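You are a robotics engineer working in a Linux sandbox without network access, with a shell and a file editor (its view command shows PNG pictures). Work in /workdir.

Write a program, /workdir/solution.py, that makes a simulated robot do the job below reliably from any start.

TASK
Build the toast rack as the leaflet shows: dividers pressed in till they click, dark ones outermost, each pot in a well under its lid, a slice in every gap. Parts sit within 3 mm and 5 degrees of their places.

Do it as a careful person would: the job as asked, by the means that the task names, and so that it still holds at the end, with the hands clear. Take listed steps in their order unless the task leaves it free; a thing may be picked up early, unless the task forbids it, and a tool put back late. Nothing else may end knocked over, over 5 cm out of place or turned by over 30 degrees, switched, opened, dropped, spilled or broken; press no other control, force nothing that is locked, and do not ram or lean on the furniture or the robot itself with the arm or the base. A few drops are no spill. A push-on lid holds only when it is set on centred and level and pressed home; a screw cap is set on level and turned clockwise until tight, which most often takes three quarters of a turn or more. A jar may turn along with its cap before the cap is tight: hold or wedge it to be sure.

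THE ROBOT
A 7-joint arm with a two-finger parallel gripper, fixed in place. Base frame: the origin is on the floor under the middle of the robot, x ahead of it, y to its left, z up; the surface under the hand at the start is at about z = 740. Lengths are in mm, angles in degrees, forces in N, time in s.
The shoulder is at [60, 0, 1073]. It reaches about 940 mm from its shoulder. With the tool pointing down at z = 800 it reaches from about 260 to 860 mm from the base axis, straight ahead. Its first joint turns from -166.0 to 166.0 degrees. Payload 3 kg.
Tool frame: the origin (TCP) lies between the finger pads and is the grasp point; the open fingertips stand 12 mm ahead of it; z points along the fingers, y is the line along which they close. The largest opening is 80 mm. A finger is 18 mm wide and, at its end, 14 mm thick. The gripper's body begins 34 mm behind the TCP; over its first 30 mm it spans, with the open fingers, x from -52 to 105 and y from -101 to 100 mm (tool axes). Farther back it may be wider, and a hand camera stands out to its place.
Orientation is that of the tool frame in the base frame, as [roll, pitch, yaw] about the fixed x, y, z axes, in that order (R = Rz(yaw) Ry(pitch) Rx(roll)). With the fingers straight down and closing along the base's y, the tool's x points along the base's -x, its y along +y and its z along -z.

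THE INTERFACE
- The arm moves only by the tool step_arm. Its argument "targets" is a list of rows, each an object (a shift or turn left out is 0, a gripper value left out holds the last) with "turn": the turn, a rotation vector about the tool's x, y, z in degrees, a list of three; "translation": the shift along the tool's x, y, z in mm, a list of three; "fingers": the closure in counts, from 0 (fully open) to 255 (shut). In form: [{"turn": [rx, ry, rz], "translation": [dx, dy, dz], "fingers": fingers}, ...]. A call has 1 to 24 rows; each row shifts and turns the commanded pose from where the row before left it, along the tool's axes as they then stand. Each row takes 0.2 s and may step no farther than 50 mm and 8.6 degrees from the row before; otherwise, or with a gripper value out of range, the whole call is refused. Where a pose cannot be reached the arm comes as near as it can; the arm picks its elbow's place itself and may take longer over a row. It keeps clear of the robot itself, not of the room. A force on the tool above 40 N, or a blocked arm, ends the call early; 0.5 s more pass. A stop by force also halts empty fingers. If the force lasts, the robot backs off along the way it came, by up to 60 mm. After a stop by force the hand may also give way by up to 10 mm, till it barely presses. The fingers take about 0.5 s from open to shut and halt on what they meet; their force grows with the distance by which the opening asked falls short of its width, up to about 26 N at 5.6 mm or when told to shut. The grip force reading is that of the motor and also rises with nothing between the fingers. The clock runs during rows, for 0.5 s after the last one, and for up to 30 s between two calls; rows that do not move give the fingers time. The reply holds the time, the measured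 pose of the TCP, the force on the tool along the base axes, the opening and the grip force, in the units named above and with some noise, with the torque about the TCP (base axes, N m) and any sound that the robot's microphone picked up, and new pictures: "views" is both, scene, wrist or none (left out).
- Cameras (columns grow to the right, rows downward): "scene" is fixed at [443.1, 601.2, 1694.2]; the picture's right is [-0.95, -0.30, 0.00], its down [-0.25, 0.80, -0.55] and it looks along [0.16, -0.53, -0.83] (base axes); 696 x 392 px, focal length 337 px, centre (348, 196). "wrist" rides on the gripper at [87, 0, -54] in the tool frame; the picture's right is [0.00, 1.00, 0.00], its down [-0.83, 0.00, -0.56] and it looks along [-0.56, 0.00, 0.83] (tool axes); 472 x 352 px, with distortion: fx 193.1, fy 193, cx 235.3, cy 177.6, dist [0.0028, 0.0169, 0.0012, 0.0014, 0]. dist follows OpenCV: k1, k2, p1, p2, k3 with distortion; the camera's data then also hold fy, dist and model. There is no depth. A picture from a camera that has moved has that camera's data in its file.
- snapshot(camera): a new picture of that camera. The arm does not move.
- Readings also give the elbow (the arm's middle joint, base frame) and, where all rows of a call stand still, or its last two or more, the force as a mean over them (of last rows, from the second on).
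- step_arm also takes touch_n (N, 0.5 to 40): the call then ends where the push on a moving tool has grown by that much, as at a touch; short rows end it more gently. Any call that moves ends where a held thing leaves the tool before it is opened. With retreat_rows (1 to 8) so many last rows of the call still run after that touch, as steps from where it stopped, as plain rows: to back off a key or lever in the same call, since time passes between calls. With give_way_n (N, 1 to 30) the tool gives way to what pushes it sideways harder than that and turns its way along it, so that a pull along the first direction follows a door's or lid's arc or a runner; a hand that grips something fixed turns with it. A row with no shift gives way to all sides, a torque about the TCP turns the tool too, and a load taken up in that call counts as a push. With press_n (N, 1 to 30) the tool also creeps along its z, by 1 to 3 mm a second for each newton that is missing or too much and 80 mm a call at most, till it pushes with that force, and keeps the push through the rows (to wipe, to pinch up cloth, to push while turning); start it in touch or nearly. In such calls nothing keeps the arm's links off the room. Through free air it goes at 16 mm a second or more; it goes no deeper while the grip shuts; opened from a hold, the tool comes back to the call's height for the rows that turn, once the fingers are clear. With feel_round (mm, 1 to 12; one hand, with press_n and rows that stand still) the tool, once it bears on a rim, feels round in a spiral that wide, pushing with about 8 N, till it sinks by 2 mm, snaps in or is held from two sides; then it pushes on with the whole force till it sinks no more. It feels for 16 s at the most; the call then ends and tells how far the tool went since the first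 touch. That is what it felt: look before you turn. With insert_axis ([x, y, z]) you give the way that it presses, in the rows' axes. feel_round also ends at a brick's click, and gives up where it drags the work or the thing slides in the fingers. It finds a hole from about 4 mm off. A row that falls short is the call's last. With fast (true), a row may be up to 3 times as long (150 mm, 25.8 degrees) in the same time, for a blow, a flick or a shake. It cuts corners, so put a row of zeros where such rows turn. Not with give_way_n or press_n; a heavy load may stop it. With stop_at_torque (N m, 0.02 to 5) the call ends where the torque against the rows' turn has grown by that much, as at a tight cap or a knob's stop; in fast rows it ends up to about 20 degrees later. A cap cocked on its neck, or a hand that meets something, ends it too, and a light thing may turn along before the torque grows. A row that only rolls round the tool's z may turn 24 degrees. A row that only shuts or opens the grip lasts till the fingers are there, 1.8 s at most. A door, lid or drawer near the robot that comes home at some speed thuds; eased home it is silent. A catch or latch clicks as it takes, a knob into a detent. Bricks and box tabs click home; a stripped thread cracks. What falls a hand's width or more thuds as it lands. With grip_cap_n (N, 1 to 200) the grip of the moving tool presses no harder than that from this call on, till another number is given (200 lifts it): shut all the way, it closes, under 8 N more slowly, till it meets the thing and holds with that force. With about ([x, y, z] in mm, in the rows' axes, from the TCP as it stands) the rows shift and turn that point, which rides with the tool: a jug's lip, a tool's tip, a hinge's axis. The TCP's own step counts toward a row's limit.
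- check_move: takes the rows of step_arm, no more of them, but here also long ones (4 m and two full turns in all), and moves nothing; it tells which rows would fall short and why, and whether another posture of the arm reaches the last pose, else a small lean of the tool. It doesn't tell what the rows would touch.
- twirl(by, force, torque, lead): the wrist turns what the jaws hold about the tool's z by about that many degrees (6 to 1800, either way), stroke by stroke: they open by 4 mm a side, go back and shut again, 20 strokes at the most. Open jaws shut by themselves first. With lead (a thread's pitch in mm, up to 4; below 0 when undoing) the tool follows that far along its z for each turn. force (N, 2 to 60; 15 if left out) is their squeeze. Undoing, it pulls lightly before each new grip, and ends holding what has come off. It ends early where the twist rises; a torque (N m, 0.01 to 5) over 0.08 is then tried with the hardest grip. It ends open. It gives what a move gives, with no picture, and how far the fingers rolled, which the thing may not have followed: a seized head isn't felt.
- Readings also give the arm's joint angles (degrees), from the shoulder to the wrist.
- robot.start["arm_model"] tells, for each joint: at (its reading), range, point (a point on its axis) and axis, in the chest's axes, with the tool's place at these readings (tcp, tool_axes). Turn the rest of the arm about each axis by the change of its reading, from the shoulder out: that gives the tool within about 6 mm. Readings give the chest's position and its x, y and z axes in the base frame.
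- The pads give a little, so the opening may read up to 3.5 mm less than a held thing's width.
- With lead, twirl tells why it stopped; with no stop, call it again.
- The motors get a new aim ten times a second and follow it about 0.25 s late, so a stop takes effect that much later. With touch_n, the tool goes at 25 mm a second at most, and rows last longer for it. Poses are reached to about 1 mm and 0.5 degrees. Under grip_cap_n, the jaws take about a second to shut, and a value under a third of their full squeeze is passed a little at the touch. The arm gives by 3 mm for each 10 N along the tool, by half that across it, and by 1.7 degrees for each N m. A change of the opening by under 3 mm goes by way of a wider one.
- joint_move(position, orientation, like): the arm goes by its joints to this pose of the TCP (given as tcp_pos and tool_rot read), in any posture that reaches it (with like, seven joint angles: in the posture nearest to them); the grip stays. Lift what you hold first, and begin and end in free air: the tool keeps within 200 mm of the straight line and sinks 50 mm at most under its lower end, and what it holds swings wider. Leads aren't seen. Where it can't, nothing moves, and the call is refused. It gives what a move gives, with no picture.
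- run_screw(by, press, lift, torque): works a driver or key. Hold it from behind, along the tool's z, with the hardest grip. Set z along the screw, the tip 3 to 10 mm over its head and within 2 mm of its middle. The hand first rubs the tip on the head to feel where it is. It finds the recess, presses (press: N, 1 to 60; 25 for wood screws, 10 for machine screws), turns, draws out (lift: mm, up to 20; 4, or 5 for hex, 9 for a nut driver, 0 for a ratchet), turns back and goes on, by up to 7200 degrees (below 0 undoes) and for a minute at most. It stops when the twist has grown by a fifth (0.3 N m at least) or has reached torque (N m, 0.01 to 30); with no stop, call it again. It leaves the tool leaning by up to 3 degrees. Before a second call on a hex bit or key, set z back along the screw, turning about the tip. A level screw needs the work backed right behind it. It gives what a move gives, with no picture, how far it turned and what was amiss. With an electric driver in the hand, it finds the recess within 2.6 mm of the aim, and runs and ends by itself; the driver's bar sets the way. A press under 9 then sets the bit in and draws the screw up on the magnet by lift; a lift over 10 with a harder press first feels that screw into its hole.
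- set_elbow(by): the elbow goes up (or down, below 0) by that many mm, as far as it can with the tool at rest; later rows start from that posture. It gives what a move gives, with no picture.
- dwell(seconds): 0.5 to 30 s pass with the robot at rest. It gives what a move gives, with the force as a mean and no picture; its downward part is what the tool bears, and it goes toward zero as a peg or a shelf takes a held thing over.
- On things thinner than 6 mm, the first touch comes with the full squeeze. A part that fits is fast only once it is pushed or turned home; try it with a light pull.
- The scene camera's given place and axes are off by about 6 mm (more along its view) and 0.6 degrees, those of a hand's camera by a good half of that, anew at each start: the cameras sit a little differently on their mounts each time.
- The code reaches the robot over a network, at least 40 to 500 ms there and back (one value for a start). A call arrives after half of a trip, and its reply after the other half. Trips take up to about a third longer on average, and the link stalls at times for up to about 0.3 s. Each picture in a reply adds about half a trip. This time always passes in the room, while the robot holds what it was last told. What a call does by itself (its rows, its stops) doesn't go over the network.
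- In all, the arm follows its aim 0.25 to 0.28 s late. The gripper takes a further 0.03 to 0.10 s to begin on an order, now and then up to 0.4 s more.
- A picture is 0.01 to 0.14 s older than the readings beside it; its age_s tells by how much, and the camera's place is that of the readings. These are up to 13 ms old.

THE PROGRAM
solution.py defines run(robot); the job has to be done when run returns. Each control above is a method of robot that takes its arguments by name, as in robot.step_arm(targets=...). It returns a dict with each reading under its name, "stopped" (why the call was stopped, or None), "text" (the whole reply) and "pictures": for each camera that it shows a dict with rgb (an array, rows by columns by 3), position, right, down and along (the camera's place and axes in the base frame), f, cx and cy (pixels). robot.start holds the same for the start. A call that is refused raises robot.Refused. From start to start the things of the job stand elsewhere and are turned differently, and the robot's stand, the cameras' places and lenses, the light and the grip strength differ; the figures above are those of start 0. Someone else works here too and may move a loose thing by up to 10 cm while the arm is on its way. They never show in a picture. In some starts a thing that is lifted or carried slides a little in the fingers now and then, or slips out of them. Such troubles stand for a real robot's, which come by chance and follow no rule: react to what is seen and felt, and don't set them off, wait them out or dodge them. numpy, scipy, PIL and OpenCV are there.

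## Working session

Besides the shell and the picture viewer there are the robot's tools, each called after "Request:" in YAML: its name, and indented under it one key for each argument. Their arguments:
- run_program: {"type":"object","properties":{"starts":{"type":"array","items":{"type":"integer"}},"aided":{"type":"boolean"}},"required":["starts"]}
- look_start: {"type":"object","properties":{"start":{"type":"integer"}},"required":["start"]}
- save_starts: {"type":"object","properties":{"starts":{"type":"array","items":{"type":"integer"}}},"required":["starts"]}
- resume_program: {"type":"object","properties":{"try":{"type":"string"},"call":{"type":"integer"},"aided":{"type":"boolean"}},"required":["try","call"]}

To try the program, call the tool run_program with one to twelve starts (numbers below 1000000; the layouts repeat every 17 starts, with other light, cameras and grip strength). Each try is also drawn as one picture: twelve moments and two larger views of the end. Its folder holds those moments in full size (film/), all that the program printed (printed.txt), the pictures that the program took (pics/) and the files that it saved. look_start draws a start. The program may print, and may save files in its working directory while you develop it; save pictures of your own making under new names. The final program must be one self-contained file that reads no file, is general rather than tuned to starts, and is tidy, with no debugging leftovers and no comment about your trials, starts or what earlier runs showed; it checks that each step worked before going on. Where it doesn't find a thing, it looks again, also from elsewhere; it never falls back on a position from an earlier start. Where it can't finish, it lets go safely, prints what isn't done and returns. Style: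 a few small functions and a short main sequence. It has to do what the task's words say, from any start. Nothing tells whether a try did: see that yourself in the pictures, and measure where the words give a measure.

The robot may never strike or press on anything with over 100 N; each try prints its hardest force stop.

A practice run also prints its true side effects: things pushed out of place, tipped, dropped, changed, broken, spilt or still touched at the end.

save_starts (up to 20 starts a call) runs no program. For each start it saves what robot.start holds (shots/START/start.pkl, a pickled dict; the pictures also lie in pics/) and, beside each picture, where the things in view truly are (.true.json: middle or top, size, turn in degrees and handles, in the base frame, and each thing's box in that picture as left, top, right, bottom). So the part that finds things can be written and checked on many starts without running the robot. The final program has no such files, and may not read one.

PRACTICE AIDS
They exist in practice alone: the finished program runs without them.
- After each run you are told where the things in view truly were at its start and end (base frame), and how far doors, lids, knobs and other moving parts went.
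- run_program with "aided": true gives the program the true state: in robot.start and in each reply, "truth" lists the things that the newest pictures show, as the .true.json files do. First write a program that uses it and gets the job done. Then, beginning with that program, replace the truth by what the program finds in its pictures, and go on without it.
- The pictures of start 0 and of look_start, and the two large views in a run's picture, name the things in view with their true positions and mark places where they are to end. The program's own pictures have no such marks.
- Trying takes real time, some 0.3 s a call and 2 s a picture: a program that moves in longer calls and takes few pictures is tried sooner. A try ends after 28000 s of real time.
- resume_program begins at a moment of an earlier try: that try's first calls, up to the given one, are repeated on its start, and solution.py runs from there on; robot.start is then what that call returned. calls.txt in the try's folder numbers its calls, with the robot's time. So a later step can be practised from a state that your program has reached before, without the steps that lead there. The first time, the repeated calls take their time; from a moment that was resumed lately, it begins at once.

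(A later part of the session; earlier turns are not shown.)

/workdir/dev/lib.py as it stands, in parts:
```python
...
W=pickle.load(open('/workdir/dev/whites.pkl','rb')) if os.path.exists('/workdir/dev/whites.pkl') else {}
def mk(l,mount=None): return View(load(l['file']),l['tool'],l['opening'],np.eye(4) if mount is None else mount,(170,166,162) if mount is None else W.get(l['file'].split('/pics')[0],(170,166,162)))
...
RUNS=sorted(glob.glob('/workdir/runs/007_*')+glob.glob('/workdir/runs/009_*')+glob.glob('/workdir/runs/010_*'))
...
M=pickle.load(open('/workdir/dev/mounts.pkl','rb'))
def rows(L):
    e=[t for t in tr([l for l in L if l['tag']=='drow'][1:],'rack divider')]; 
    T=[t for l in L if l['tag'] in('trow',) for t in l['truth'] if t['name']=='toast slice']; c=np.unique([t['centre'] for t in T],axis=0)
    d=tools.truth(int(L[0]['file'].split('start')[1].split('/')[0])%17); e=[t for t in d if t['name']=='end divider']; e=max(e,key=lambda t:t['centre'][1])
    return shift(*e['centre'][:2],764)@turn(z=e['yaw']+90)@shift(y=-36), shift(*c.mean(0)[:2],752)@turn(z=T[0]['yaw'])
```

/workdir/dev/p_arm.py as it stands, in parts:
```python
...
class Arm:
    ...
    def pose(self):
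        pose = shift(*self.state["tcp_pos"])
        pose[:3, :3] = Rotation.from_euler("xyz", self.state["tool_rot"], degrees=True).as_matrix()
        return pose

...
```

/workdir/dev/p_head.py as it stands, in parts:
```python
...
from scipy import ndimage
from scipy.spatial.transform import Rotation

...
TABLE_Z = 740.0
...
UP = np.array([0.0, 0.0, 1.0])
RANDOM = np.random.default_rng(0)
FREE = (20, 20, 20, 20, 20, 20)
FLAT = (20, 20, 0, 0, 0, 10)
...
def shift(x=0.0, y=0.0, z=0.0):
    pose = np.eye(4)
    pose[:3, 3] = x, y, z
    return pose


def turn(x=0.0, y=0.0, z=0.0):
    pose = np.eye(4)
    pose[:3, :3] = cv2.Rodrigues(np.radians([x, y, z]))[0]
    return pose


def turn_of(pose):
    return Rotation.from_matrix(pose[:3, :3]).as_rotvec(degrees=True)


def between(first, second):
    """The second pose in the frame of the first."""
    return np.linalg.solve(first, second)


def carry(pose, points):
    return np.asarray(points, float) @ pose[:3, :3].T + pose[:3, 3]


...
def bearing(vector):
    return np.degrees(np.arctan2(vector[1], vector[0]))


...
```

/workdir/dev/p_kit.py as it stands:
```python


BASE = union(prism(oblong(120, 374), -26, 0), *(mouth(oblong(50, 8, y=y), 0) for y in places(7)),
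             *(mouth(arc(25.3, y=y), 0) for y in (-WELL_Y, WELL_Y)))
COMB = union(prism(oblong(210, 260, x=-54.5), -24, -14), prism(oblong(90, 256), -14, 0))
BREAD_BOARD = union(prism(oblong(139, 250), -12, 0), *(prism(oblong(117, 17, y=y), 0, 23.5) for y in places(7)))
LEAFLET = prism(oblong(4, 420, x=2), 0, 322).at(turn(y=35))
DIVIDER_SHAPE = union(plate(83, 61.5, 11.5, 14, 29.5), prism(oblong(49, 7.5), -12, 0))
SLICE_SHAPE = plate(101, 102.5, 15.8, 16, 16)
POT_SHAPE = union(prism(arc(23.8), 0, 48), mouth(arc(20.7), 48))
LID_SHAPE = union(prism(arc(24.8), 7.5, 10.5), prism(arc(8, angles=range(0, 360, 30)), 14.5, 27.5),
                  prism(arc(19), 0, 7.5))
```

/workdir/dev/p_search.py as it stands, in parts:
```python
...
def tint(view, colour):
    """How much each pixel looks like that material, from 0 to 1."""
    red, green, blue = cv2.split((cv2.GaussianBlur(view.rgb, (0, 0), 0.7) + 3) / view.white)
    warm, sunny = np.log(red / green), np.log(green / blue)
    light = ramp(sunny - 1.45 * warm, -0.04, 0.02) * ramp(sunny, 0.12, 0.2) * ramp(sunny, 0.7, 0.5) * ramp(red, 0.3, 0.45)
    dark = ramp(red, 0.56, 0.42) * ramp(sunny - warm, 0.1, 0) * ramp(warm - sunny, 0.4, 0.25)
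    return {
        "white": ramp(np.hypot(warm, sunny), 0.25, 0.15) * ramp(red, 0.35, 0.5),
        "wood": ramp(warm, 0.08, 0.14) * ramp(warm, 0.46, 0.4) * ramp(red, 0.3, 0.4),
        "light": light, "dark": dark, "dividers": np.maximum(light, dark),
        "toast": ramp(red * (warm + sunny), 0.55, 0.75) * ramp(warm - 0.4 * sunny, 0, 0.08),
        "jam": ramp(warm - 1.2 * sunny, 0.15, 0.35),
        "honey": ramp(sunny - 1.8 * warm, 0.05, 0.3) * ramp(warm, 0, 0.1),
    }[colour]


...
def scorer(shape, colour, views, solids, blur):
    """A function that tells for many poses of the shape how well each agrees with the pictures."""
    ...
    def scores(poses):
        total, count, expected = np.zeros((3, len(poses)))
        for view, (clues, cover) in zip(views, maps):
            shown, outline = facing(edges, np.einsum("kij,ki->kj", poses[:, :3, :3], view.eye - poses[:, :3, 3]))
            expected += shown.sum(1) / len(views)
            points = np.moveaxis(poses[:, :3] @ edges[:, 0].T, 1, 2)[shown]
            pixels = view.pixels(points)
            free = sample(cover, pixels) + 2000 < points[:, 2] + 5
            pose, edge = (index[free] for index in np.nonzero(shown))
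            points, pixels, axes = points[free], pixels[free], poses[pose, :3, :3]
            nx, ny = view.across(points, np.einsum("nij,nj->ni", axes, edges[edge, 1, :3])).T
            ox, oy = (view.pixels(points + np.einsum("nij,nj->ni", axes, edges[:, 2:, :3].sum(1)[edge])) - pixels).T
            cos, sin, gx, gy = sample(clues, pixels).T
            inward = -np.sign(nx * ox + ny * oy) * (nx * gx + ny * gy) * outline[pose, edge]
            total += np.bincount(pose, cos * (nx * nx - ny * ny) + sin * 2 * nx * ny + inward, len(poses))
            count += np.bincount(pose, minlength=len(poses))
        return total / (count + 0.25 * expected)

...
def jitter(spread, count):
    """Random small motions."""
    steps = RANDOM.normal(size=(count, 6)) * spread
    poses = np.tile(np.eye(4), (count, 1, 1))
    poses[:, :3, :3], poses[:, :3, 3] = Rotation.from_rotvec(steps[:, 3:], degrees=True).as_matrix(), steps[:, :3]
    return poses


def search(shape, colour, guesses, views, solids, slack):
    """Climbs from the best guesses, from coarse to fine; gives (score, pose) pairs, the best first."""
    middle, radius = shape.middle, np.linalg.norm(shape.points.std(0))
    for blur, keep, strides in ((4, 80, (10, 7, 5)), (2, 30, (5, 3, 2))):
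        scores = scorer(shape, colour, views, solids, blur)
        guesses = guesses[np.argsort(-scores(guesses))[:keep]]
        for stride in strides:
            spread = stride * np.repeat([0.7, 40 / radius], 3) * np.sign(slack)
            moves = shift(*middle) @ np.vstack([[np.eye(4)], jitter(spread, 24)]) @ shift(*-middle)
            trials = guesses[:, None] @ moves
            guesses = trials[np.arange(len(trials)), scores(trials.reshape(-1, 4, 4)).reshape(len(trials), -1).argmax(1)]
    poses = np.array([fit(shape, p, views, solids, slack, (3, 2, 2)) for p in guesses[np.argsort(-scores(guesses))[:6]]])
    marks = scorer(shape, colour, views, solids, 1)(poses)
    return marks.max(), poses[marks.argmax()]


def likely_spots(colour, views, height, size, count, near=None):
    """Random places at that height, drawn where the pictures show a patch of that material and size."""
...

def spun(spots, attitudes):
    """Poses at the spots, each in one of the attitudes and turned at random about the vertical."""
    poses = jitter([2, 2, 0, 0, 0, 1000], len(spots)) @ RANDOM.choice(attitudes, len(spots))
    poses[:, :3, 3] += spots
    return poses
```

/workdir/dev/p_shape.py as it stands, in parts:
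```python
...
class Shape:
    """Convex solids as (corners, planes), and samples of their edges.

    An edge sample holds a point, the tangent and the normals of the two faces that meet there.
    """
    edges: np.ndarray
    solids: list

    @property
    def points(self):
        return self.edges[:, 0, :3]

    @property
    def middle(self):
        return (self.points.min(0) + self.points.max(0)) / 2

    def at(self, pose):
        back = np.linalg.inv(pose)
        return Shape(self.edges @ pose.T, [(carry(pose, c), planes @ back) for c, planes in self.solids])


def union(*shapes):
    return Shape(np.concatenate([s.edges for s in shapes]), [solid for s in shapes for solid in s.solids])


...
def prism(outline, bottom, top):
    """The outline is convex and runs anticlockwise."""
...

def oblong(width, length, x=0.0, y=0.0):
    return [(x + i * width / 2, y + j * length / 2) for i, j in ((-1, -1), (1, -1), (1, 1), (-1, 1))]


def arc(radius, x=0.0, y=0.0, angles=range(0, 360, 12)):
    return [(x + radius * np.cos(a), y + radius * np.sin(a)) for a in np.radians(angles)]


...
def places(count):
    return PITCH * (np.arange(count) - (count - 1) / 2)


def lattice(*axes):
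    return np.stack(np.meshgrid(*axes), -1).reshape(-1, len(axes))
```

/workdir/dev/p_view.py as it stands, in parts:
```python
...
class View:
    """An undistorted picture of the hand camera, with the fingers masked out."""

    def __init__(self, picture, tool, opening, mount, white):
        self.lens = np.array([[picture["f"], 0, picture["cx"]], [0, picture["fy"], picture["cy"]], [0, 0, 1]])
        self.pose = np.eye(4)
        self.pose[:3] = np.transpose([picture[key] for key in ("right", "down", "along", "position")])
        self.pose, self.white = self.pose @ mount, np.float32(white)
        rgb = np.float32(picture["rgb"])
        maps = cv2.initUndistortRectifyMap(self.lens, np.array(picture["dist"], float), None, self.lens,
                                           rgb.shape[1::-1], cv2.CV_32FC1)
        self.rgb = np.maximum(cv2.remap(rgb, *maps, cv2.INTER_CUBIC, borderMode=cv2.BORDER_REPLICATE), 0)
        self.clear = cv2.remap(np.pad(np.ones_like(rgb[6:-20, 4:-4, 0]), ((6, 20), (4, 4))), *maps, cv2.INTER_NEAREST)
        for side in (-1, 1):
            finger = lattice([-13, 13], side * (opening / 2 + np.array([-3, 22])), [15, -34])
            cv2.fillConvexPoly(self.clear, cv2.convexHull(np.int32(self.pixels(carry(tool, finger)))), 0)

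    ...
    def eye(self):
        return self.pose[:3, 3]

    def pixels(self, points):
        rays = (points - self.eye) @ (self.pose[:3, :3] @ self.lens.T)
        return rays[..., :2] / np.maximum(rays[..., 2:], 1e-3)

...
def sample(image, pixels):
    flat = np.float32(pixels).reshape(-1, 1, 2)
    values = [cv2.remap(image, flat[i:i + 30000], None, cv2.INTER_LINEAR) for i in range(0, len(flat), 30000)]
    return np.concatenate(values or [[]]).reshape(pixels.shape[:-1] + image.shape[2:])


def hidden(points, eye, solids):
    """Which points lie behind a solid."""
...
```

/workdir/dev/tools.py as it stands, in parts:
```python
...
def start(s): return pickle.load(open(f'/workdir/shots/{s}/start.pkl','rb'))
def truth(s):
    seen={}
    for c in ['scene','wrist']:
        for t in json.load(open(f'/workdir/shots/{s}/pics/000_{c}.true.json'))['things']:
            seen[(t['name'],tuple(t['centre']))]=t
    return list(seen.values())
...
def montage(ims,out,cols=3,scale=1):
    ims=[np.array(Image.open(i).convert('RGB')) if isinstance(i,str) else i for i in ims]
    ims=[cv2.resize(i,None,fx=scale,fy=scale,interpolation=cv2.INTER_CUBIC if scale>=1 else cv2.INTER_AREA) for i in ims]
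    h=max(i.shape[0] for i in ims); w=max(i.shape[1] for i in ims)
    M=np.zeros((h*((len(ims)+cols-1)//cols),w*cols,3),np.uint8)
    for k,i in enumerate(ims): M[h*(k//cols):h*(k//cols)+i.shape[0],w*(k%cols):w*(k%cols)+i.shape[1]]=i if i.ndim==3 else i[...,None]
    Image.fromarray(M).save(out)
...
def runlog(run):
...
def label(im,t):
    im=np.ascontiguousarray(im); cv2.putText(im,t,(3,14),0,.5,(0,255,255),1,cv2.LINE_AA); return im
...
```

View /workdir/pics/b.png

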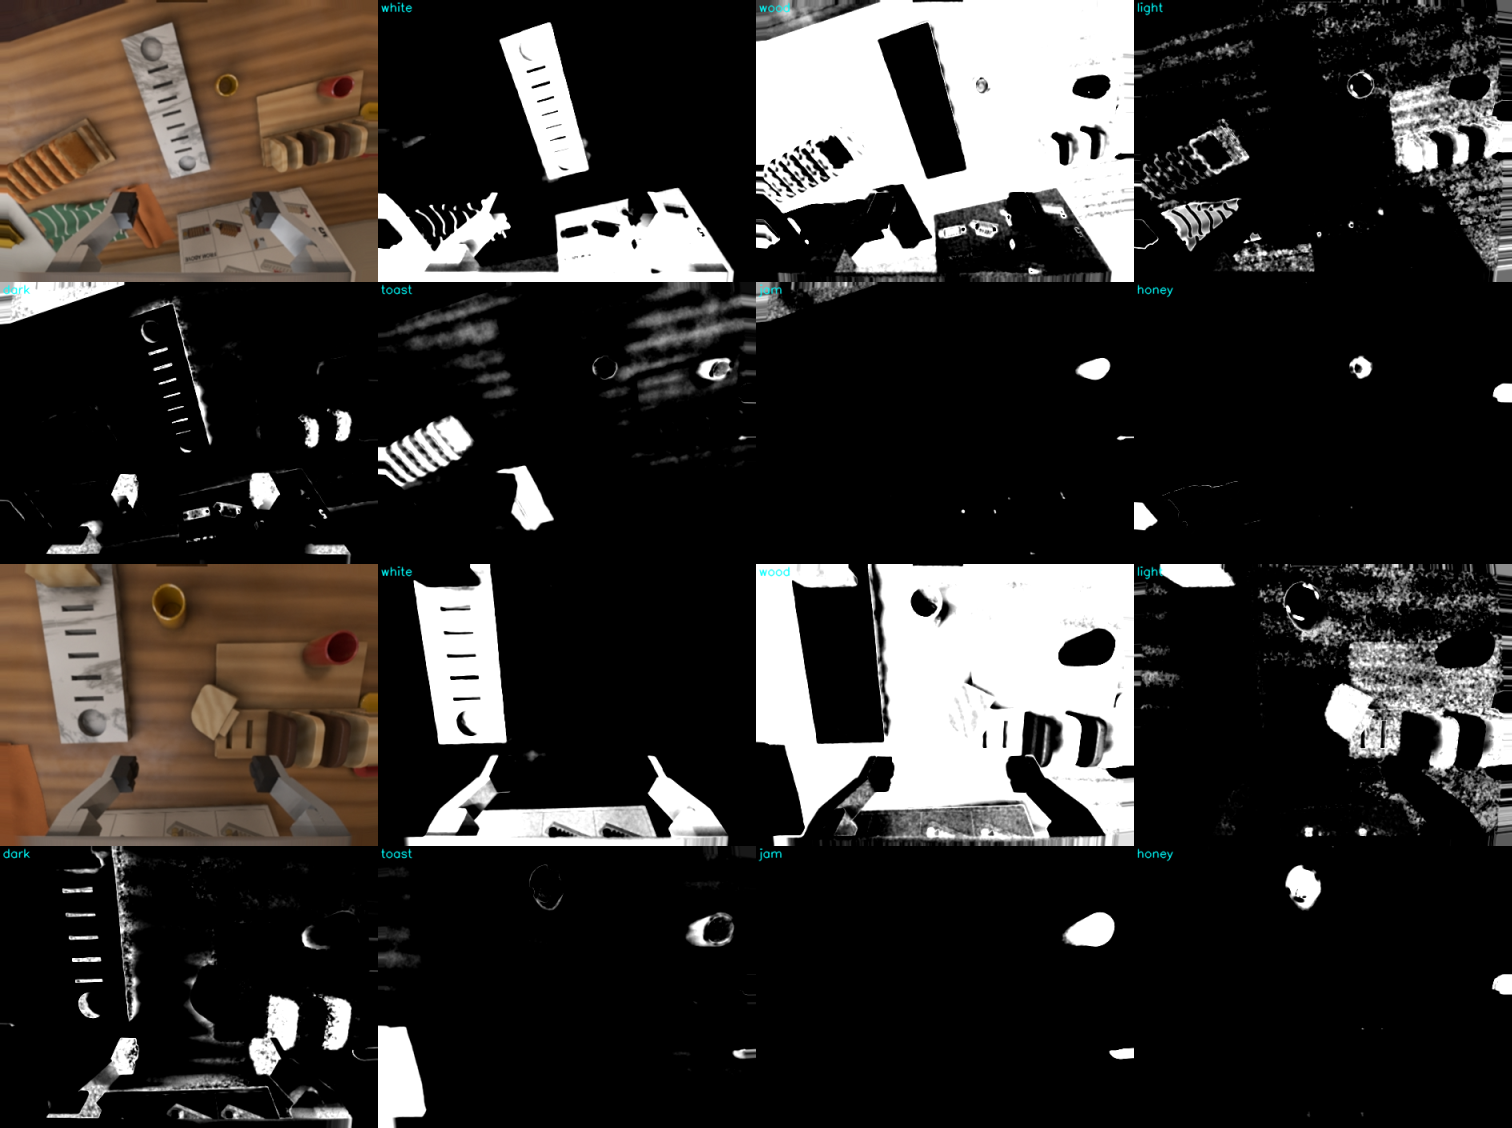

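```bash
cd /workdir/dev; sed -i 's/ramp(sunny - 1.45 \* warm, -0.04, 0.02)/ramp(sunny - 1.45 * warm, -0.025, 0.025)/' p_search.py
cat > t3.py <<'E'
from lib import *
import sys
cv2.setNumThreads(1)
DR=union(COMB,*[DIVIDER_SHAPE.at(shift(y=y)) for y in places(7)]); TR=union(BREAD_BOARD,*[SLICE_SHAPE.at(shift(y=y)) for y in places(6)])
def top(sh):
    e=sh.edges[(sh.edges[:,2:,2].max(1)>0.3)]
    return Shape(e[~hidden(e[:,0,:3],sh.middle+300*UP,sh.solids)],sh.solids)
def err(P,Q,sym=180):
    d=between(P,Q); return '%5.1f %5.1f %5.1f'%(d[0,3],d[1,3],(turn_of(d)[2]+sym/2)%sym-sym/2)
for r in (RUNS[:12]+RUNS[15:18]+RUNS[19:20]+RUNS[-1:])[int(sys.argv[1])::2]:
    L=runlog(r); Q,m=M[r]; d,t=rows(L); S=[l for l in L if l['tag']=='survey' and l['cam']=='wrist']
    out=r[14:].ljust(12); solids=[]
    for sh,col,z,h,size,T,mm,sym in((BASE,'white',766,0,160,Q,None,180),(DR,'dividers',764,50,130,d,m,360),(TR,'toast',752,90,140,t,m,180),(LEAFLET,'white',740,0,200,d,m,360)):
        V=[mk(l,mm) for l in S]; t0=time.time()
        g=spun(likely_spots(col,V,z+h,size,8000)-h*UP,[np.eye(4)])
        s,P=search(top(sh),col,g,V,solids,FLAT); solids+=sh.at(P).solids
        out+=' | %.2f %s %.0fs'%(s,err(T,P,sym),time.time()-t0)
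    print(out)
E
export OMP_NUM_THREADS=1 OPENBLAS_NUM_THREADS=1; python3 t3.py 0 > /tmp/o0 & python3 t3.py 1 > /tmp/o1; wait; cat /tmp/o0 /tmp/o1
```

```text
007_start1   | 0.78   1.1   7.0  -0.5 3s | 0.62  -5.2  -0.2 -179.4 2s | 0.62  -0.8   0.5   0.4 2s | 1.05 -109.7 -968.0 -90.1 2s
007_start11  | 1.06   1.8   2.2   0.0 3s | 0.71   0.1   0.1   0.1 2s | 0.62  -0.1   0.8   0.8 3s | 1.46 164.0 -235.4   0.2 2s
007_start16  | 1.03  -1.3   2.6  -0.0 3s | 0.72   0.3  -1.2   0.0 2s | 0.67   0.6  -0.3   0.5 3s | 1.15 167.3 -364.4   1.2 2s
007_start3   | 1.13   0.3  -3.0  -0.1 3s | 0.77   0.4   0.7   0.0 2s | 0.68   0.2   1.2  -0.2 3s | 1.11 114.6 -963.5 -92.2 2s
007_start5   | 1.05  -1.4  -1.8  -0.1 3s | 0.68  -0.2  -1.7   0.0 2s | 0.63   0.7  -0.9   0.4 3s | 1.33 165.0 -293.1  -1.5 2s
007_start7   | 0.68  -2.6  -0.7   0.2 3s | 0.79   0.7  -1.0   0.0 2s | 0.65   0.2  -0.7  -0.2 3s | 0.96  21.7 -969.2 -90.0 2s
010_start13  | 0.59  -1.6   4.2   1.2 3s | 0.76  -0.5  -1.9   0.0 2s | 0.67  -1.3  -1.3   0.6 3s | 1.03  78.7 -969.3 -90.2 2s
010_start15  | 0.88   3.8  -5.1  -0.1 3s | 0.81   0.7   0.1   0.0 2s | 0.64   0.2   0.9   0.2 3s | 1.02 -16.7 -967.8 -90.0 2s
010_start8   | 1.14   2.9   2.9  -0.1 3s | 0.77  -1.1  -1.0  -0.1 2s | 0.65  -1.2  -0.4   0.2 3s | 1.11  26.5 -972.3 -92.1 2s
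007_start10  | 1.01   0.2  -1.6  -0.2 3s | 0.61  -5.4  -1.1 -179.2 2s | 0.65   1.5  -0.8   0.2 2s | 1.23 163.7 -238.0  -0.3 2s
007_start12  | 0.95   1.5  -0.6   0.1 3s | 0.73  -0.1  -1.7   0.0 2s | 0.64  -0.2  -1.1  -0.2 3s | 1.39 174.3 -313.4   0.9 2s
007_start2   | 1.13  -0.9   2.2   0.1 3s | 0.73  -0.6  -1.3  -0.0 2s | 0.69  -1.0  -0.5   0.2 3s | 0.94 -130.1 -962.0 -87.3 2s
007_start4   | 0.75  -3.3   5.6   0.2 3s | 0.58  -6.7 -36.8 -179.9 2s | 0.67   0.5  -1.1   0.4 3s | 1.00  55.8 -969.0 -89.9 2s
007_start6   | 0.92   2.3  -1.3   0.4 3s | 0.43  -6.2  34.7 179.9 2s | 0.57   0.1  -1.1   0.1 2s | 1.47 170.7 -222.6   0.2 1s
007_start9   | 0.80  -2.4  -6.2   0.2 3s | 0.70   0.3  -1.1   0.0 2s | 0.60   4.1  -1.1  -0.5 3s | 0.96 222.9 -947.8 -87.5 2s
010_start14  | 1.00  -2.9   0.4   0.1 3s | 0.76  -0.3   0.2   0.1 2s | 0.69   1.5   0.3  -0.3 3s | 1.20  29.3 -963.6 -92.2 2s
010_start17  | 1.02   1.7  -1.7  -0.3 3s | 0.60  -1.4 -36.9  -0.1 2s | 0.59  -0.3  -0.3  -0.6 3s | 1.45 171.6 -276.7   0.0 2s
```

```bash
cd /workdir/dev; cat > t2.py <<'E'
from lib import *
for s in range(17):
    st=tools.start(s); T=tools.truth(s); sh=np.array([60,0,0])
    az=lambda n:[round(bearing(t['centre']-sh)) for t in T if n in t['name']]
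    al=az('pot')+az('divider')+az('toast slice')
    print(s,np.round(st['tcp_pos']),round(bearing(st['tcp_pos']-sh)),'base',az('marble'),'range',min(al),max(al),st['tool_rot'])
print(st['pictures']['scene'].keys())
montage([tools.start(s)['pictures']['scene']['rgb'] for s in(0,4,15,16)],'../pics/b.png',2)
E
python3 t2.py
```

```text
0 [ 463.   63. 1016.] 9 base [-3] range -42 39 [180.0, 0.0, 180.0]
1 [ 373.  -75. 1086.] -14 base [-30] range -51 32 [180.0, 0.0, -180.0]
2 [ 543.  -65. 1023.] -8 base [-3] range -42 42 [180.0, 0.0, 180.0]
3 [ 453. -311.  995.] -38 base [-21] range -51 35 [180.0, 0.0, 180.0]
4 [ 405. -267. 1070.] -38 base [-19] range -46 27 [180.0, 0.0, -180.0]
5 [ 422.  110. 1080.] 17 base [-4] range -39 43 [-180.0, 0.0, -180.0]
6 [357. 408. 998.] 54 base [-2] range -42 29 [180.0, 0.0, 180.0]
7 [ 358. -327. 1016.] -48 base [-25] range -54 30 [-180.0, 0.0, 180.0]
8 [ 409. -260. 1018.] -37 base [-26] range -51 29 [-180.0, 0.0, 180.0]
9 [432. 356. 986.] 44 base [-10] range -44 38 [-180.0, 0.0, -180.0]
10 [ 463. -144. 1014.] -20 base [-23] range -52 31 [180.0, 0.0, 180.0]
11 [ 464. -141. 1017.] -19 base [-4] range -38 38 [180.0, 0.0, -180.0]
12 [ 419. -244. 1065.] -34 base [-3] range -41 42 [180.0, 0.0, -180.0]
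13 [ 387.  292. 1014.] 42 base [-22] range -51 38 [180.0, 0.0, 180.0]
14 [ 426. -231. 1044.] -32 base [-21] range -50 28 [-180.0, 0.0, 180.0]
15 [ 433.  219. 1011.] 30 base [-29] range -53 32 [180.0, 0.0, -180.0]
16 [ 341. -345. 1074.] -51 base [-59] range -96 -12 [180.0, 0.0, -180.0]
dict_keys(['position', 'right', 'down', 'along', 'f', 'cx', 'cy', 'age_s', 'rgb'])
```

View /workdir/pics/b.png

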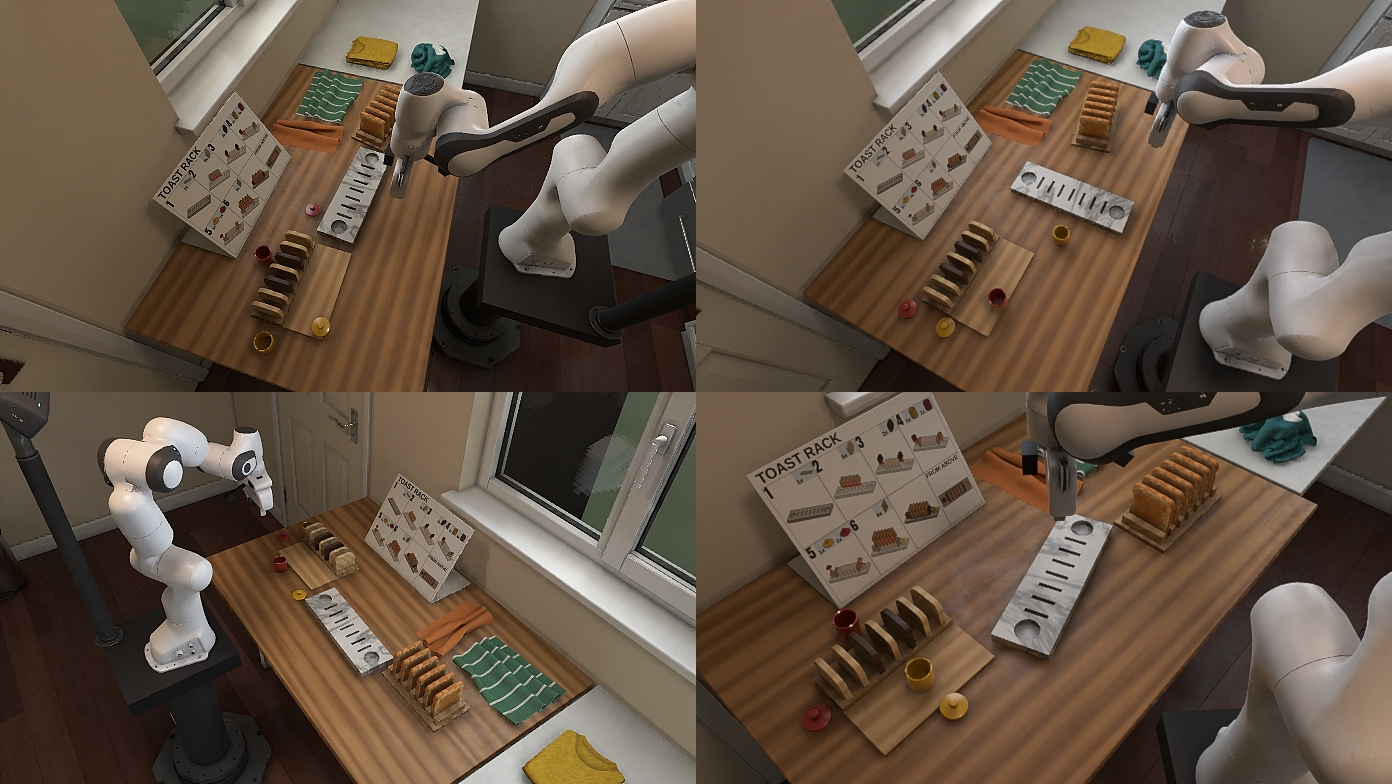

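```bash
cd /workdir/dev; python3 - <<'E'
s=open('p_view.py').read()
s=s.replace('''        self.lens = np.array([[picture["f"], 0, picture["cx"]], [0, picture["fy"], picture["cy"]], [0, 0, 1]])
''','''        picture = {"fy": picture["f"], "dist": [0] * 5, **picture}
        self.lens = np.array([[picture["f"], 0, picture["cx"]], [0, picture["fy"], picture["cy"]], [0, 0, 1]])
''').replace("picture of the hand camera, with","picture and its camera, with")
open('p_view.py','w').write(s)
s=open('p_search.py').read()
s=s.replace("(count + 0.25 * expected)","(count + 0.12 * len(views) * expected)")
open('p_search.py','w').write(s)
E
cat >> p_search.py <<'E'


def brightest_white(views):
    colours = np.vstack([view.rgb[view.clear > 0][::7] for view in views])
    return np.median(colours[colours[:, 2] >= np.percentile(colours[:, 2], 96)], axis=0)


def relief(solids, margin):
    """A function that gives the height of the tallest thing within the margin of points."""
    cell, corners = 1.5, np.vstack([c[:, :2] for c, _ in solids])
    origin = corners.min(0) - 40
    heights = np.full(np.int32((corners.max(0) + 40 - origin) / cell)[::-1], TABLE_Z, np.float32)
    for corners, planes in solids:
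        outline = cv2.convexHull(np.int32(np.round((corners[:, :2] - origin) / cell)))
        x, y, width, length = cv2.boundingRect(outline)
        rows, columns = np.nonzero(cv2.fillConvexPoly(np.zeros((length, width), np.uint8), outline - [x, y], 1))
        roofs = planes[planes[:, 2] > 0.15]
        tops = -((np.transpose([columns + x, rows + y]) * cell + origin) @ roofs[:, :2].T + roofs[:, 3]) / roofs[:, 2]
        heights[rows + y, columns + x] = np.maximum(heights[rows + y, columns + x], tops.min(1))
    heights = cv2.dilate(heights, cv2.getStructuringElement(cv2.MORPH_ELLIPSE, (2 * round(margin / cell) + 1,) * 2))

    def height_at(points):
        index = np.int32((points[..., :2] - origin) / cell + 0.5).clip(0, np.subtract(heights.shape[::-1], 1))
        return heights[index[..., 1], index[..., 0]]

    return height_at


def headroom(poses, points, height_at):
    """For each pose, how far its points stay above the relief."""
    gaps = []
    for i in range(0, len(poses), 1000):
        placed = points @ poses[i:i + 1000, :3, :3].transpose(0, 2, 1) + poses[i:i + 1000, None, :3, 3]
        gaps.append((placed[..., 2] - height_at(placed)).min(1))
    return np.concatenate(gaps)
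E
cat > t3.py <<'E'
from lib import *
import sys
cv2.setNumThreads(1)
DR=union(COMB,*[DIVIDER_SHAPE.at(shift(y=y)) for y in places(7)]); TR=union(BREAD_BOARD,*[SLICE_SHAPE.at(shift(y=y)) for y in places(6)])
def top(sh):
    e=sh.edges[(sh.edges[:,2:,2].max(1)>0.3)]
    return Shape(e[~hidden(e[:,0,:3],sh.middle+300*UP,sh.solids)],sh.solids)
def err(P,Q,sym=180):
    d=between(P,Q); return '%5.1f %5.1f %4.1f'%(d[0,3],d[1,3],(turn_of(d)[2]+sym/2)%sym-sym/2)
for r in (RUNS[:12]+RUNS[15:18]+RUNS[19:20]+RUNS[-1:])[int(sys.argv[1])::2]:
    L=runlog(r); Q,m=M[r]; d,t=rows(L); S=[l for l in L if l['tag']=='survey' and l['cam']=='wrist']
    sc=mk(L[5]); sc.white=brightest_white([sc]); aim=sc.eye+sc.pose[:3,2]*(740-sc.eye[2])/sc.pose[2,2]
    out=r[18:].ljust(8)+'%4.0f'%(bearing(aim-[60,0,0])-bearing((d+t)[:3,3]/2-[60,0,0]))+str((brightest_white([mk(l) for l in S])/W[r]).round(2)); solids=[]
    for sh,col,an,size,T,mm,sym in((BASE,'white',(0,0,0),160,Q,None,180),(DR,'dividers',(0,0,50),130,d,m,360),(TR,'toast',(0,0,90),140,t,m,180),(LEAFLET,'white',(92,0,132),350,d,m,360)):
        V=[mk(l,mm) for l in S]+[sc]*3*(sh is LEAFLET); t0=time.time()
        g=spun(likely_spots(col,V,740-sh.points[:,2].min()+an[2],size,8000),[shift(*-np.array(an))])
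        s,P=search(top(sh),col,g,V,solids,FLAT)
        s,P=search(top(sh),col,np.array([P@shift(x,y)@turn(z=a) for x in(-8,0,8) for y in places(5) for a in(0,180)]),V,solids,FLAT); solids+=sh.at(P).solids
        out+=' | %.2f %s'%(s,err(T,P,sym))
    print(out)
E
export OMP_NUM_THREADS=1 OPENBLAS_NUM_THREADS=1; python3 t3.py 0 > /tmp/o0 & python3 t3.py 1 > /tmp/o1; wait; cat /tmp/o0 /tmp/o1
```

```text
start1     4[1.02 1.02 1.01] | 0.70   0.9   7.0 -0.4 | 0.62   0.5  -0.2 -0.0 | 0.54  -0.8   0.5  0.3 | 0.83 124.7 -965.6 -90.7
start11    6[1.15 1.16 1.17] | 0.96   1.7   2.2  0.0 | 0.62   0.0   0.1  0.1 | 0.55  -0.7   0.8  0.6 | 0.90 168.5 -228.9 -0.4
start16    2[1.19 1.2  1.2 ] | 0.92  -1.3   2.6 -0.0 | 0.64   0.3  -1.2  0.0 | 0.59   0.6  -0.3  0.5 | 0.60 -315.8 -1206.3 118.0
start3     4[1.07 1.1  1.1 ] | 1.01   0.3  -3.0 -0.1 | 0.69   0.4   0.7  0.0 | 0.61   0.2   1.2 -0.2 | 0.90 171.0 -207.0 -1.8
start5     7[1.05 1.07 1.08] | 0.95  -1.4  -1.6 -0.1 | 0.61  -0.3  -1.7  0.0 | 0.55  -0.5  -0.9  0.6 | 0.70 165.4 -201.7 -1.4
start7     2[1.14 1.14 1.13] | 0.61  -2.9  -1.2  0.3 | 0.70   0.7  -1.0  0.0 | 0.58   0.0  -0.7 -0.2 | 0.00 -139.8 -1313.7 93.0
start13   10[1.07 1.07 1.07] | 0.51  -1.4   4.3  1.3 | 0.68  -0.5  -1.9  0.0 | 0.60  -1.3  -1.3  0.6 | 0.68 160.5 -246.3  0.1
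start15   15[1.01 1.02 1.01] | 0.79   3.8  -5.1 -0.1 | 0.72   0.7   0.1  0.0 | 0.56   1.0   1.0  0.6 | 0.70 480.2 -210.1 -179.9
start8     5[1.04 1.04 1.04] | 1.01   2.9   2.9 -0.1 | 0.69  -1.0  -1.0 -0.0 | 0.58   1.4  -0.5 -0.8 | 0.88 161.2 -254.3  0.8
start10    7[1.04 1.06 1.06] | 0.91   0.2  -1.6 -0.2 | 0.66  -0.3  -1.1  0.2 | 0.58   0.5  -0.7 -0.0 | 0.61 155.3 -206.0  2.3
start12    4[1.08 1.09 1.1 ] | 0.85   1.5  -0.8  0.1 | 0.65  -0.1  -1.7  0.0 | 0.58  -0.1  -1.1 -0.3 | 0.85 170.5 -206.4  0.9
start2     2[1.1  1.13 1.14] | 1.01  -0.9   2.2  0.1 | 0.65  -0.6  -1.3 -0.0 | 0.61  -1.0  -0.5  0.2 | 0.82 171.2 -234.7  3.0
start4     2[1.05 1.06 1.05] | 0.67  -3.3   5.6  0.2 | 0.66   0.5  -0.8  0.2 | 0.60   0.6  -1.2  0.4 | 0.99 -140.1 -1386.0 90.8
start6     9[1.03 1.05 1.07] | 0.81   2.3  -0.6  0.4 | 0.58   0.4  -1.4  0.1 | 0.48   0.1  -1.1  0.1 | 0.81 164.6 -203.3  2.0
start9    10[1.1  1.12 1.12] | 0.71  -2.5  -6.2  0.3 | 0.62   0.3  -1.1  0.0 | 0.54   4.0  -1.0  0.3 | 0.66 183.9 -133.8  2.9
start14   10[1.07 1.07 1.06] | 0.89  -2.9   0.4  0.1 | 0.68  -0.3   0.2  0.1 | 0.61   1.6   0.3 -0.4 | 0.65 169.0 -202.8  3.5
start17   -1[1.07 1.09 1.1 ] | 0.92   1.7  -1.8 -0.3 | 0.64  -1.2  -0.8  0.1 | 0.52  -0.8  -0.3 -0.3 | 0.69 174.9 -243.2  0.8
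```

```bash
cd /workdir/dev; cat >> lib.py <<'E'
cv2.setNumThreads(1)
DR=union(COMB,*[DIVIDER_SHAPE.at(shift(y=y)) for y in places(7)]); TR=union(BREAD_BOARD,*[SLICE_SHAPE.at(shift(y=y)) for y in places(6)])
ALL=RUNS[:12]+RUNS[15:18]+RUNS[19:20]+RUNS[-1:]
def tilt(P): return np.degrees(np.arccos(np.clip(P[2,2],-1,1)))
E
cat > t3.py <<'E'
from lib import *
import sys
def loose(sh,col,V,solids,att,near=None,n=6000):
    mid=shift(*-sh.middle)
    A=np.array([j@a@mid for a in att for j in list(jitter([0,0,0,14,14,0],20))+[np.eye(4)]*20])
    g=spun(likely_spots(col,V,762,50,n,near),A)
    g[:,2,3]-=headroom(g,sh.points[::3],relief(solids,0))
    return search(sh,col,g,V,solids,FREE)
for r in ALL[int(sys.argv[1])::2]:
    L=runlog(r); Q,m=M[r]; d,t=rows(L); S=[l for l in L if l['tag']=='survey' and l['cam']=='wrist']; V=[mk(l,m) for l in S]
    sc=mk(L[5]); sc.white=brightest_white([sc]); aim=sc.eye+sc.pose[:3,2]*(740-sc.eye[2])/sc.pose[2,2]
    solids=BASE.at(Q).solids+DR.at(d).solids+TR.at(t).solids
    g=shift(60,0,740)@turn(z=bearing(aim-[60,0,0]))@shift(820)@jitter([100,200,0,0,0,12],15000)
    s,P=search(LEAFLET,'white',g,V+[sc]*3,solids,FLAT); out=r[18:].ljust(8)+'%.2f '%s+str(between(d,P)[:2,3].round())
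    solids+=LEAFLET.at(P).solids
    T={x['name']:x for l in S for x in l['truth']}
    for c in('jam','honey'):
        so=list(solids)
        for sh,n in((POT_SHAPE,' pot'),(LID_SHAPE,' pot lid')):
            t0=time.time(); s,P=loose(sh,c,V,so,[np.eye(4)]); so+=sh.at(P).solids
            out+=' | %.2f %4.0f%4.0f%4.0f %2.0f/%2d'%(s,*(carry(P,sh.middle)-T[c+n]['centre']),tilt(P),T[c+n]['tilt'])
    print(out,round(time.time()-t0,1))
E
export OMP_NUM_THREADS=1 OPENBLAS_NUM_THREADS=1; python3 t3.py 0 > /tmp/o0 & python3 t3.py 1 > /tmp/o1; wait; cat /tmp/o0 /tmp/o1
```

```text
start1  0.78 [ 168. -197.] | 0.74   11   0   1 40/ 0 | 0.69    1  -0  -0  2/ 0 | 0.99    0   2  -1  5/ 0 | 0.68 -291 307  41 16/ 0 1.2
start11 0.88 [ 170. -229.] | 0.85    2   6   1 19/ 0 | 0.67    0   0  -1  4/ 0 | 0.87 -173 238 -32 27/ 0 | 0.46   -2  -0   4  6/ 0 1.4
start16 0.36 [ 176. -217.] | 0.80   -0  -1  -1  2/ 0 | 0.67   -1  -1   0  1/ 0 | 0.92    0  -0  -1  2/ 0 | 0.70   57 -52  49  3/ 5 1.4
start3  0.97 [ 173. -207.] | 0.88   -1   4  -1  8/ 0 | 0.63 -128-130  41 30/ 0 | 0.95    0   1   0  1/ 0 | 0.71  -43 -91  44  6/ 0 1.3
start5  0.71 [ 167. -196.] | 0.81   -0   4   0 15/ 0 | 0.63  -28  70  42 19/23 | 0.95   -0  -1  -1  2/ 0 | 0.64   -1  -1  -0  3/ 0 1.3
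start7  0.64 [ 190. -240.] | 0.93    1  -5   3  9/ 0 | 0.68    0  -1   1  5/ 0 | 0.96    2  -1   1  4/ 0 | 0.68    0  -1  -0  2/ 0 1.4
start13 0.77 [ 162. -248.] | 0.89   -0   5   2 21/ 0 | 0.63   -0  -2  -0  1/ 0 | 0.99    1  -1   0  4/ 0 | 0.76   -1  -3  -0  2/ 0 1.3
start15 0.63 [ 111. -207.] | 0.93   -3   5   1 17/ 0 | 0.67    1  -0   0  2/ 0 | 0.92    2  -0  -3  4/ 0 | 0.68    1   0  -1  2/ 0 1.5
start8  0.84 [ 162. -255.] | 0.88    4  -2   2 14/ 0 | 0.66   -2  -0   2  5/ 0 | 1.04   -1   0   1  2/ 0 | 0.69   10-114  30 21/ 0 1.5
start10 0.61 [ 158. -202.] | 0.81   -4   2  -2 10/15 | 0.63  -77-131  51 25/ 0 | 0.95   -0  -1   1 25/27 | 0.62   -1  -2  -2 12/ 0 1.2
start12 0.91 [ 173. -204.] | 0.96    0  -2   0  1/ 0 | 0.74 -294  32  40  8/ 0 | 1.05    0  -1   0 15/15 | 0.71    0  -2  -0  3/ 0 1.4
start2  0.80 [ 172. -234.] | 0.75    1   1  -2  7/ 0 | 0.60   -0  -1  -1  2/ 0 | 0.98    1  -2   0  2/ 0 | 0.67   -0  -1  -1  2/ 0 1.4
start4  0.78 [ 181. -225.] | 0.85    1  -0  -1  2/ 0 | 0.72 -209-123  51 19/ 0 | 0.97    1  -0  -0  2/ 0 | 0.75    1  -1  -1  2/ 0 1.3
start6  0.82 [ 167. -200.] | 0.97    0   0  -0 19/21 | 0.66    1  -1   0  2/ 0 | 0.70 -284-145  -2 15/ 0 | 0.64  151-1041  -0 48/ 0 1.2
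start9  0.68 [ 186. -133.] | 0.84    2   3   1 11/ 0 | 0.67    0  -0   0  3/ 0 | 0.91    0  -1   0  1/ 0 | 0.64    0  -1  -1  2/ 0 1.4
start14 0.65 [ 170. -203.] | 0.93   -2   4   4 10/ 0 | 0.69    0   0  -0  1/ 0 | 0.92   -0   0  -0  1/ 0 | 0.73    0   0  -1  2/ 0 1.5
start17 0.82 [ 173. -240.] | 0.70  -72-201 -27 25/ 0 | 0.58   -9   4  -6 19/ 0 | 1.01   -1  -0  -0  1/ 0 | 0.82   -1  -0  -1  2/ 0 1.7
```

```bash
cd /workdir/dev; python3 - <<'E'
s=open('p_search.py').read()
a=s.index('def search('); b=s.index('def spun(')
s=s[:a]+'''def search(shape, colour, guesses, views, solids, slack, doubt=lambda poses: 0):
    """Climbs from the best guesses, from coarse to fine; gives the best score and its pose."""
    middle, radius = shape.middle, np.linalg.norm(shape.points.std(0))
    for blur, keep, strides in ((4, 80, (10, 7, 5)), (2, 30, (5, 3, 2)), (1, 6, ())):
        scores = scorer(shape, colour, views, solids, blur)
        guesses = guesses[np.argsort(doubt(guesses) - scores(guesses))[:keep]]
        for stride in strides:
            spread = stride * np.repeat([0.7, 40 / radius], 3) * np.sign(slack)
            moves = shift(*middle) @ np.vstack([[np.eye(4)], jitter(spread, 24)]) @ shift(*-middle)
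            trials = np.concatenate(guesses[:, None] @ moves)
            best = (scores(trials) - doubt(trials)).reshape(-1, len(moves)).argmax(1)
            guesses = trials[np.arange(len(best)) * len(moves) + best]
    poses = np.array([fit(shape, pose, views, solids, slack, (3, 2, 2)) for pose in guesses])
    marks = scores(poses) - doubt(poses)
    return marks.max(), poses[marks.argmax()]


def plan_view(colour, views, height):
    """The share of that material on a level plane, cell by cell."""
    cells = lattice(*[np.arange(-1200, 1200, 5.0)] * 2, [height]).reshape(480, 480, 3)
    shown = sum(sample(np.dstack([tint(v, colour) * v.clear, v.clear]), v.pixels(cells)) for v in views)
    return cells, shown[..., 0] / (shown[..., 1] + 0.3)


def table_outline(views):
    cells, share = plan_view("wood", views, TABLE_Z)
    patches, _ = ndimage.label(ndimage.binary_opening(share > 0.6, iterations=4))
    largest = patches == np.bincount(patches.ravel())[1:].argmax() + 1
    return ConvexHull(cells[largest][:, :2]).equations


def inside(outline, points):
    """How far the points lie inside a convex outline."""
    return -(points[..., :2] @ outline[:, :2].T + outline[:, 2]).max(-1)


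def likely_spots(colour, views, height, size, count, prior):
    """Random places at that height, drawn where the pictures show a patch of that material and size."""
    cells, share = plan_view(colour, views, height)
    patch = cv2.GaussianBlur(share, (0, 0), size / 20) - cv2.GaussianBlur(share, (0, 0), size / 6)
    weight = ((np.maximum(patch, 0) ** 3 + 1e-4) * prior(cells)).ravel()
    return RANDOM.choice(cells.reshape(-1, 3), count, p=weight / weight.sum())


'''+s[b:]
s=s.replace('''    heights = cv2.dilate(heights, cv2.getStructuringElement(cv2.MORPH_ELLIPSE, (2 * round(margin / cell) + 1,) * 2))
''','''    brush = cv2.getStructuringElement(cv2.MORPH_ELLIPSE, (2 * round(abs(margin) / cell) + 1,) * 2)
    heights = (cv2.dilate if margin > 0 else cv2.erode)(heights, brush)
''')
open('p_search.py','w').write(s)
s=open('p_head.py').read().replace("from scipy.spatial.transform","from scipy.spatial import ConvexHull\nfrom scipy.spatial.transform"); open('p_head.py','w').write(s)
s=open('p_shape.py').read()
s=s.replace('''    @property
    def middle(self):
        return (self.points.min(0) + self.points.max(0)) / 2
''','''    @property
    def skin(self):
        """Enough points to tell whether the shape touches something."""
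        points = np.vstack([corners for corners, _ in self.solids] + [self.points])
        return points[np.unique(points // 9, axis=0, return_index=True)[1]]

    @property
    def middle(self):
        corners = np.vstack([corners for corners, _ in self.solids])
        return (corners.min(0) + corners.max(0)) / 2
''')
s=s.replace('''def oblong(''','''def unseen(shape):
    return Shape(shape.edges[:0], shape.solids)


def oblong(''')
open('p_shape.py','w').write(s)
s=open('p_kit.py').read().replace("prism(arc(19), 0, 7.5))","unseen(prism(arc(19), 0, 7.5)))"); open('p_kit.py','w').write(s)
s=open('t3.py').read()
s=s.replace("50,n,near)","50,n,lambda c:inside(table,c)>0)").replace("sh.points[::3],relief(solids,0))","sh.skin,relief(solids,-3))")
s=s.replace("    return search(sh,col,g,V,solids,FREE)","""    lo,hi,sk=relief(solids,-3),relief(solids,3),sh.skin
    def doubt(P): return 0.015*(np.maximum(-headroom(P,sk,lo),headroom(P,sk,lambda p:np.minimum(hi(p),766)))-2).clip(0,25)
    return search(sh,col,g,V,solids,FREE,doubt)""")
s=s.replace("    g=shift(60,0,740)","    table=table_outline(V); print(len(table),[round(min(-e[2]/(e[:2]@u)-(e[:2]@Q[:2,3])/(e[:2]@u) for e in table if e[:2]@u>.1)) for u in (d[:2,0],-d[:2,0],d[:2,1],-d[:2,1])],end=' ')\n    g=shift(60,0,740)")
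open('t3.py','w').write(s)
E
export OMP_NUM_THREADS=1 OPENBLAS_NUM_THREADS=1; python3 t3.py 0 > /tmp/o0 & python3 t3.py 1 > /tmp/o1; wait; cat /tmp/o0 /tmp/o1
```

```text
17 [672, 233, 686, 532] start1  0.78 [ 168. -197.] | 0.48 -126  18   4 28/ 0 | 0.53  134-537   1  3/ 0 | 0.98    0   2  -0  5/ 0 | 0.63    0  -0  -0  5/ 0 1.3
14 [228, 485, 584, 586] start11 0.88 [ 170. -229.] | 0.83    0   1   0  2/ 0 | 0.86    0   0  -1  4/ 0 | 0.48 -189 227   7 38/ 0 | 0.59  240-354  12 47/ 0 1.4
14 [452, 341, 617, 612] start16 0.43 [ 126. -215.] | 0.76   -1  -0  -1  4/ 0 | 0.78   -1  -1   0  0/ 0 | 0.91   -0  -1  -0  1/ 0 | 0.89   -0  -1  -1  4/ 5 1.6
13 [451, 259, 592, 628] start3  0.97 [ 173. -207.] | 0.87   -3   7   3 18/ 0 | 0.83   -0   0   0  1/ 0 | 0.95    0   0   0  1/ 0 | 0.78    0   1   0  2/ 0 1.5
15 [415, 318, 626, 604] start5  0.71 [ 167. -196.] | 0.81   -1  -0   1  5/ 0 | 0.91    1  -1   0 21/23 | 0.95   -0  -1  -0  3/ 0 | 0.81   -0  -1  -0  3/ 0 1.5
14 [335, 404, 604, 620] start7  0.65 [ 190. -240.] | 0.93    2  -5   3  9/ 0 | 0.85    1  -0   0  4/ 0 | 0.95    2  -1   1  4/ 0 | 0.86    1  -1   0  2/ 0 1.4
16 [484, 253, 621, 617] start13 0.77 [ 162. -248.] | 0.83   -2   3   3 11/ 0 | 0.91   -0  -2  -0  1/ 0 | 0.99    1  -1   0  5/ 0 | 0.91   -1  -3   0  2/ 0 1.2
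14 [427, 277, 627, 596] start15 0.63 [ 111. -207.] | 0.90   -2   5   1 13/ 0 | 0.89    1   0  -0  1/ 0 | 0.90    2  -0   0  3/ 0 | 0.91    1   0  -1  2/ 0 1.2
15 [340, 285, 593, 623] start8  0.84 [ 162. -255.] | 0.85    2  -0   0  7/ 0 | 0.82   -2  -0   2  5/ 0 | 1.04   -1   0   1  3/ 0 | 0.87   -1  -1  -1  1/ 0 1.3
13 [264, 367, 612, 607] start10 0.61 [ 158. -201.] | 0.80   -2  -0  -0 11/15 | 0.80   -0  -1  -0  3/ 0 | 0.93    0  -1  -0 26/27 | 0.76   -0  -1  -0  3/ 0 1.4
18 [465, 275, 609, 617] start12 0.91 [ 173. -204.] | 0.96    0  -2   0  1/ 0 | 0.55   -0  -2  -0  2/ 0 | 1.05   -0  -1   0 14/15 | 0.89    0  -2  -0  3/ 0 1.6
16 [352, 378, 614, 629] start2  0.80 [ 172. -234.] | 0.73   -0   0  -0  4/ 0 | 0.87   -0  -1  -1  2/ 0 | 0.98    0  -2   0  1/ 0 | 0.89   -0  -1  -1  2/ 0 1.4
14 [454, 261, 612, 611] start4  0.78 [ 180. -225.] | 0.85    1  -0  -1  1/ 0 | 0.76    1  -1  -1  4/ 0 | 0.97    1  -0  -0  2/ 0 | 0.88    1  -1  -1  2/ 0 1.5
14 [462, 218, 544, 673] start6  0.82 [ 167. -200.] | 0.96   -1   2   1 18/21 | 0.76    0  -1  -0  3/ 0 | 0.70 -283-147   4 20/ 0 | 0.43  220-625   9 57/ 0 1.4
13 [492, 247, 616, 618] start9  0.68 [ 186. -133.] | 0.83    0  -1   0  0/ 0 | 0.90    0  -0  -0  3/ 0 | 0.91    0  -1   0  1/ 0 | 0.88    0  -1  -1  2/ 0 1.5
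13 [398, 236, 596, 619] start14 0.66 [ 169. -204.] | 0.91   -2   3   3  8/ 0 | 0.79    0  -0  -0  1/ 0 | 0.92   -0   0  -0  1/ 0 | 0.92    0   0  -1  2/ 0 1.5
14 [290, 331, 607, 613] start17 0.81 [ 173. -240.] | 0.47  -85-205   2 24/ 0 | 0.42   97 207  10 33/ 0 | 1.01   -1  -1  -0  1/ 0 | 0.99   -1  -0  -1  2/ 0 1.4
```

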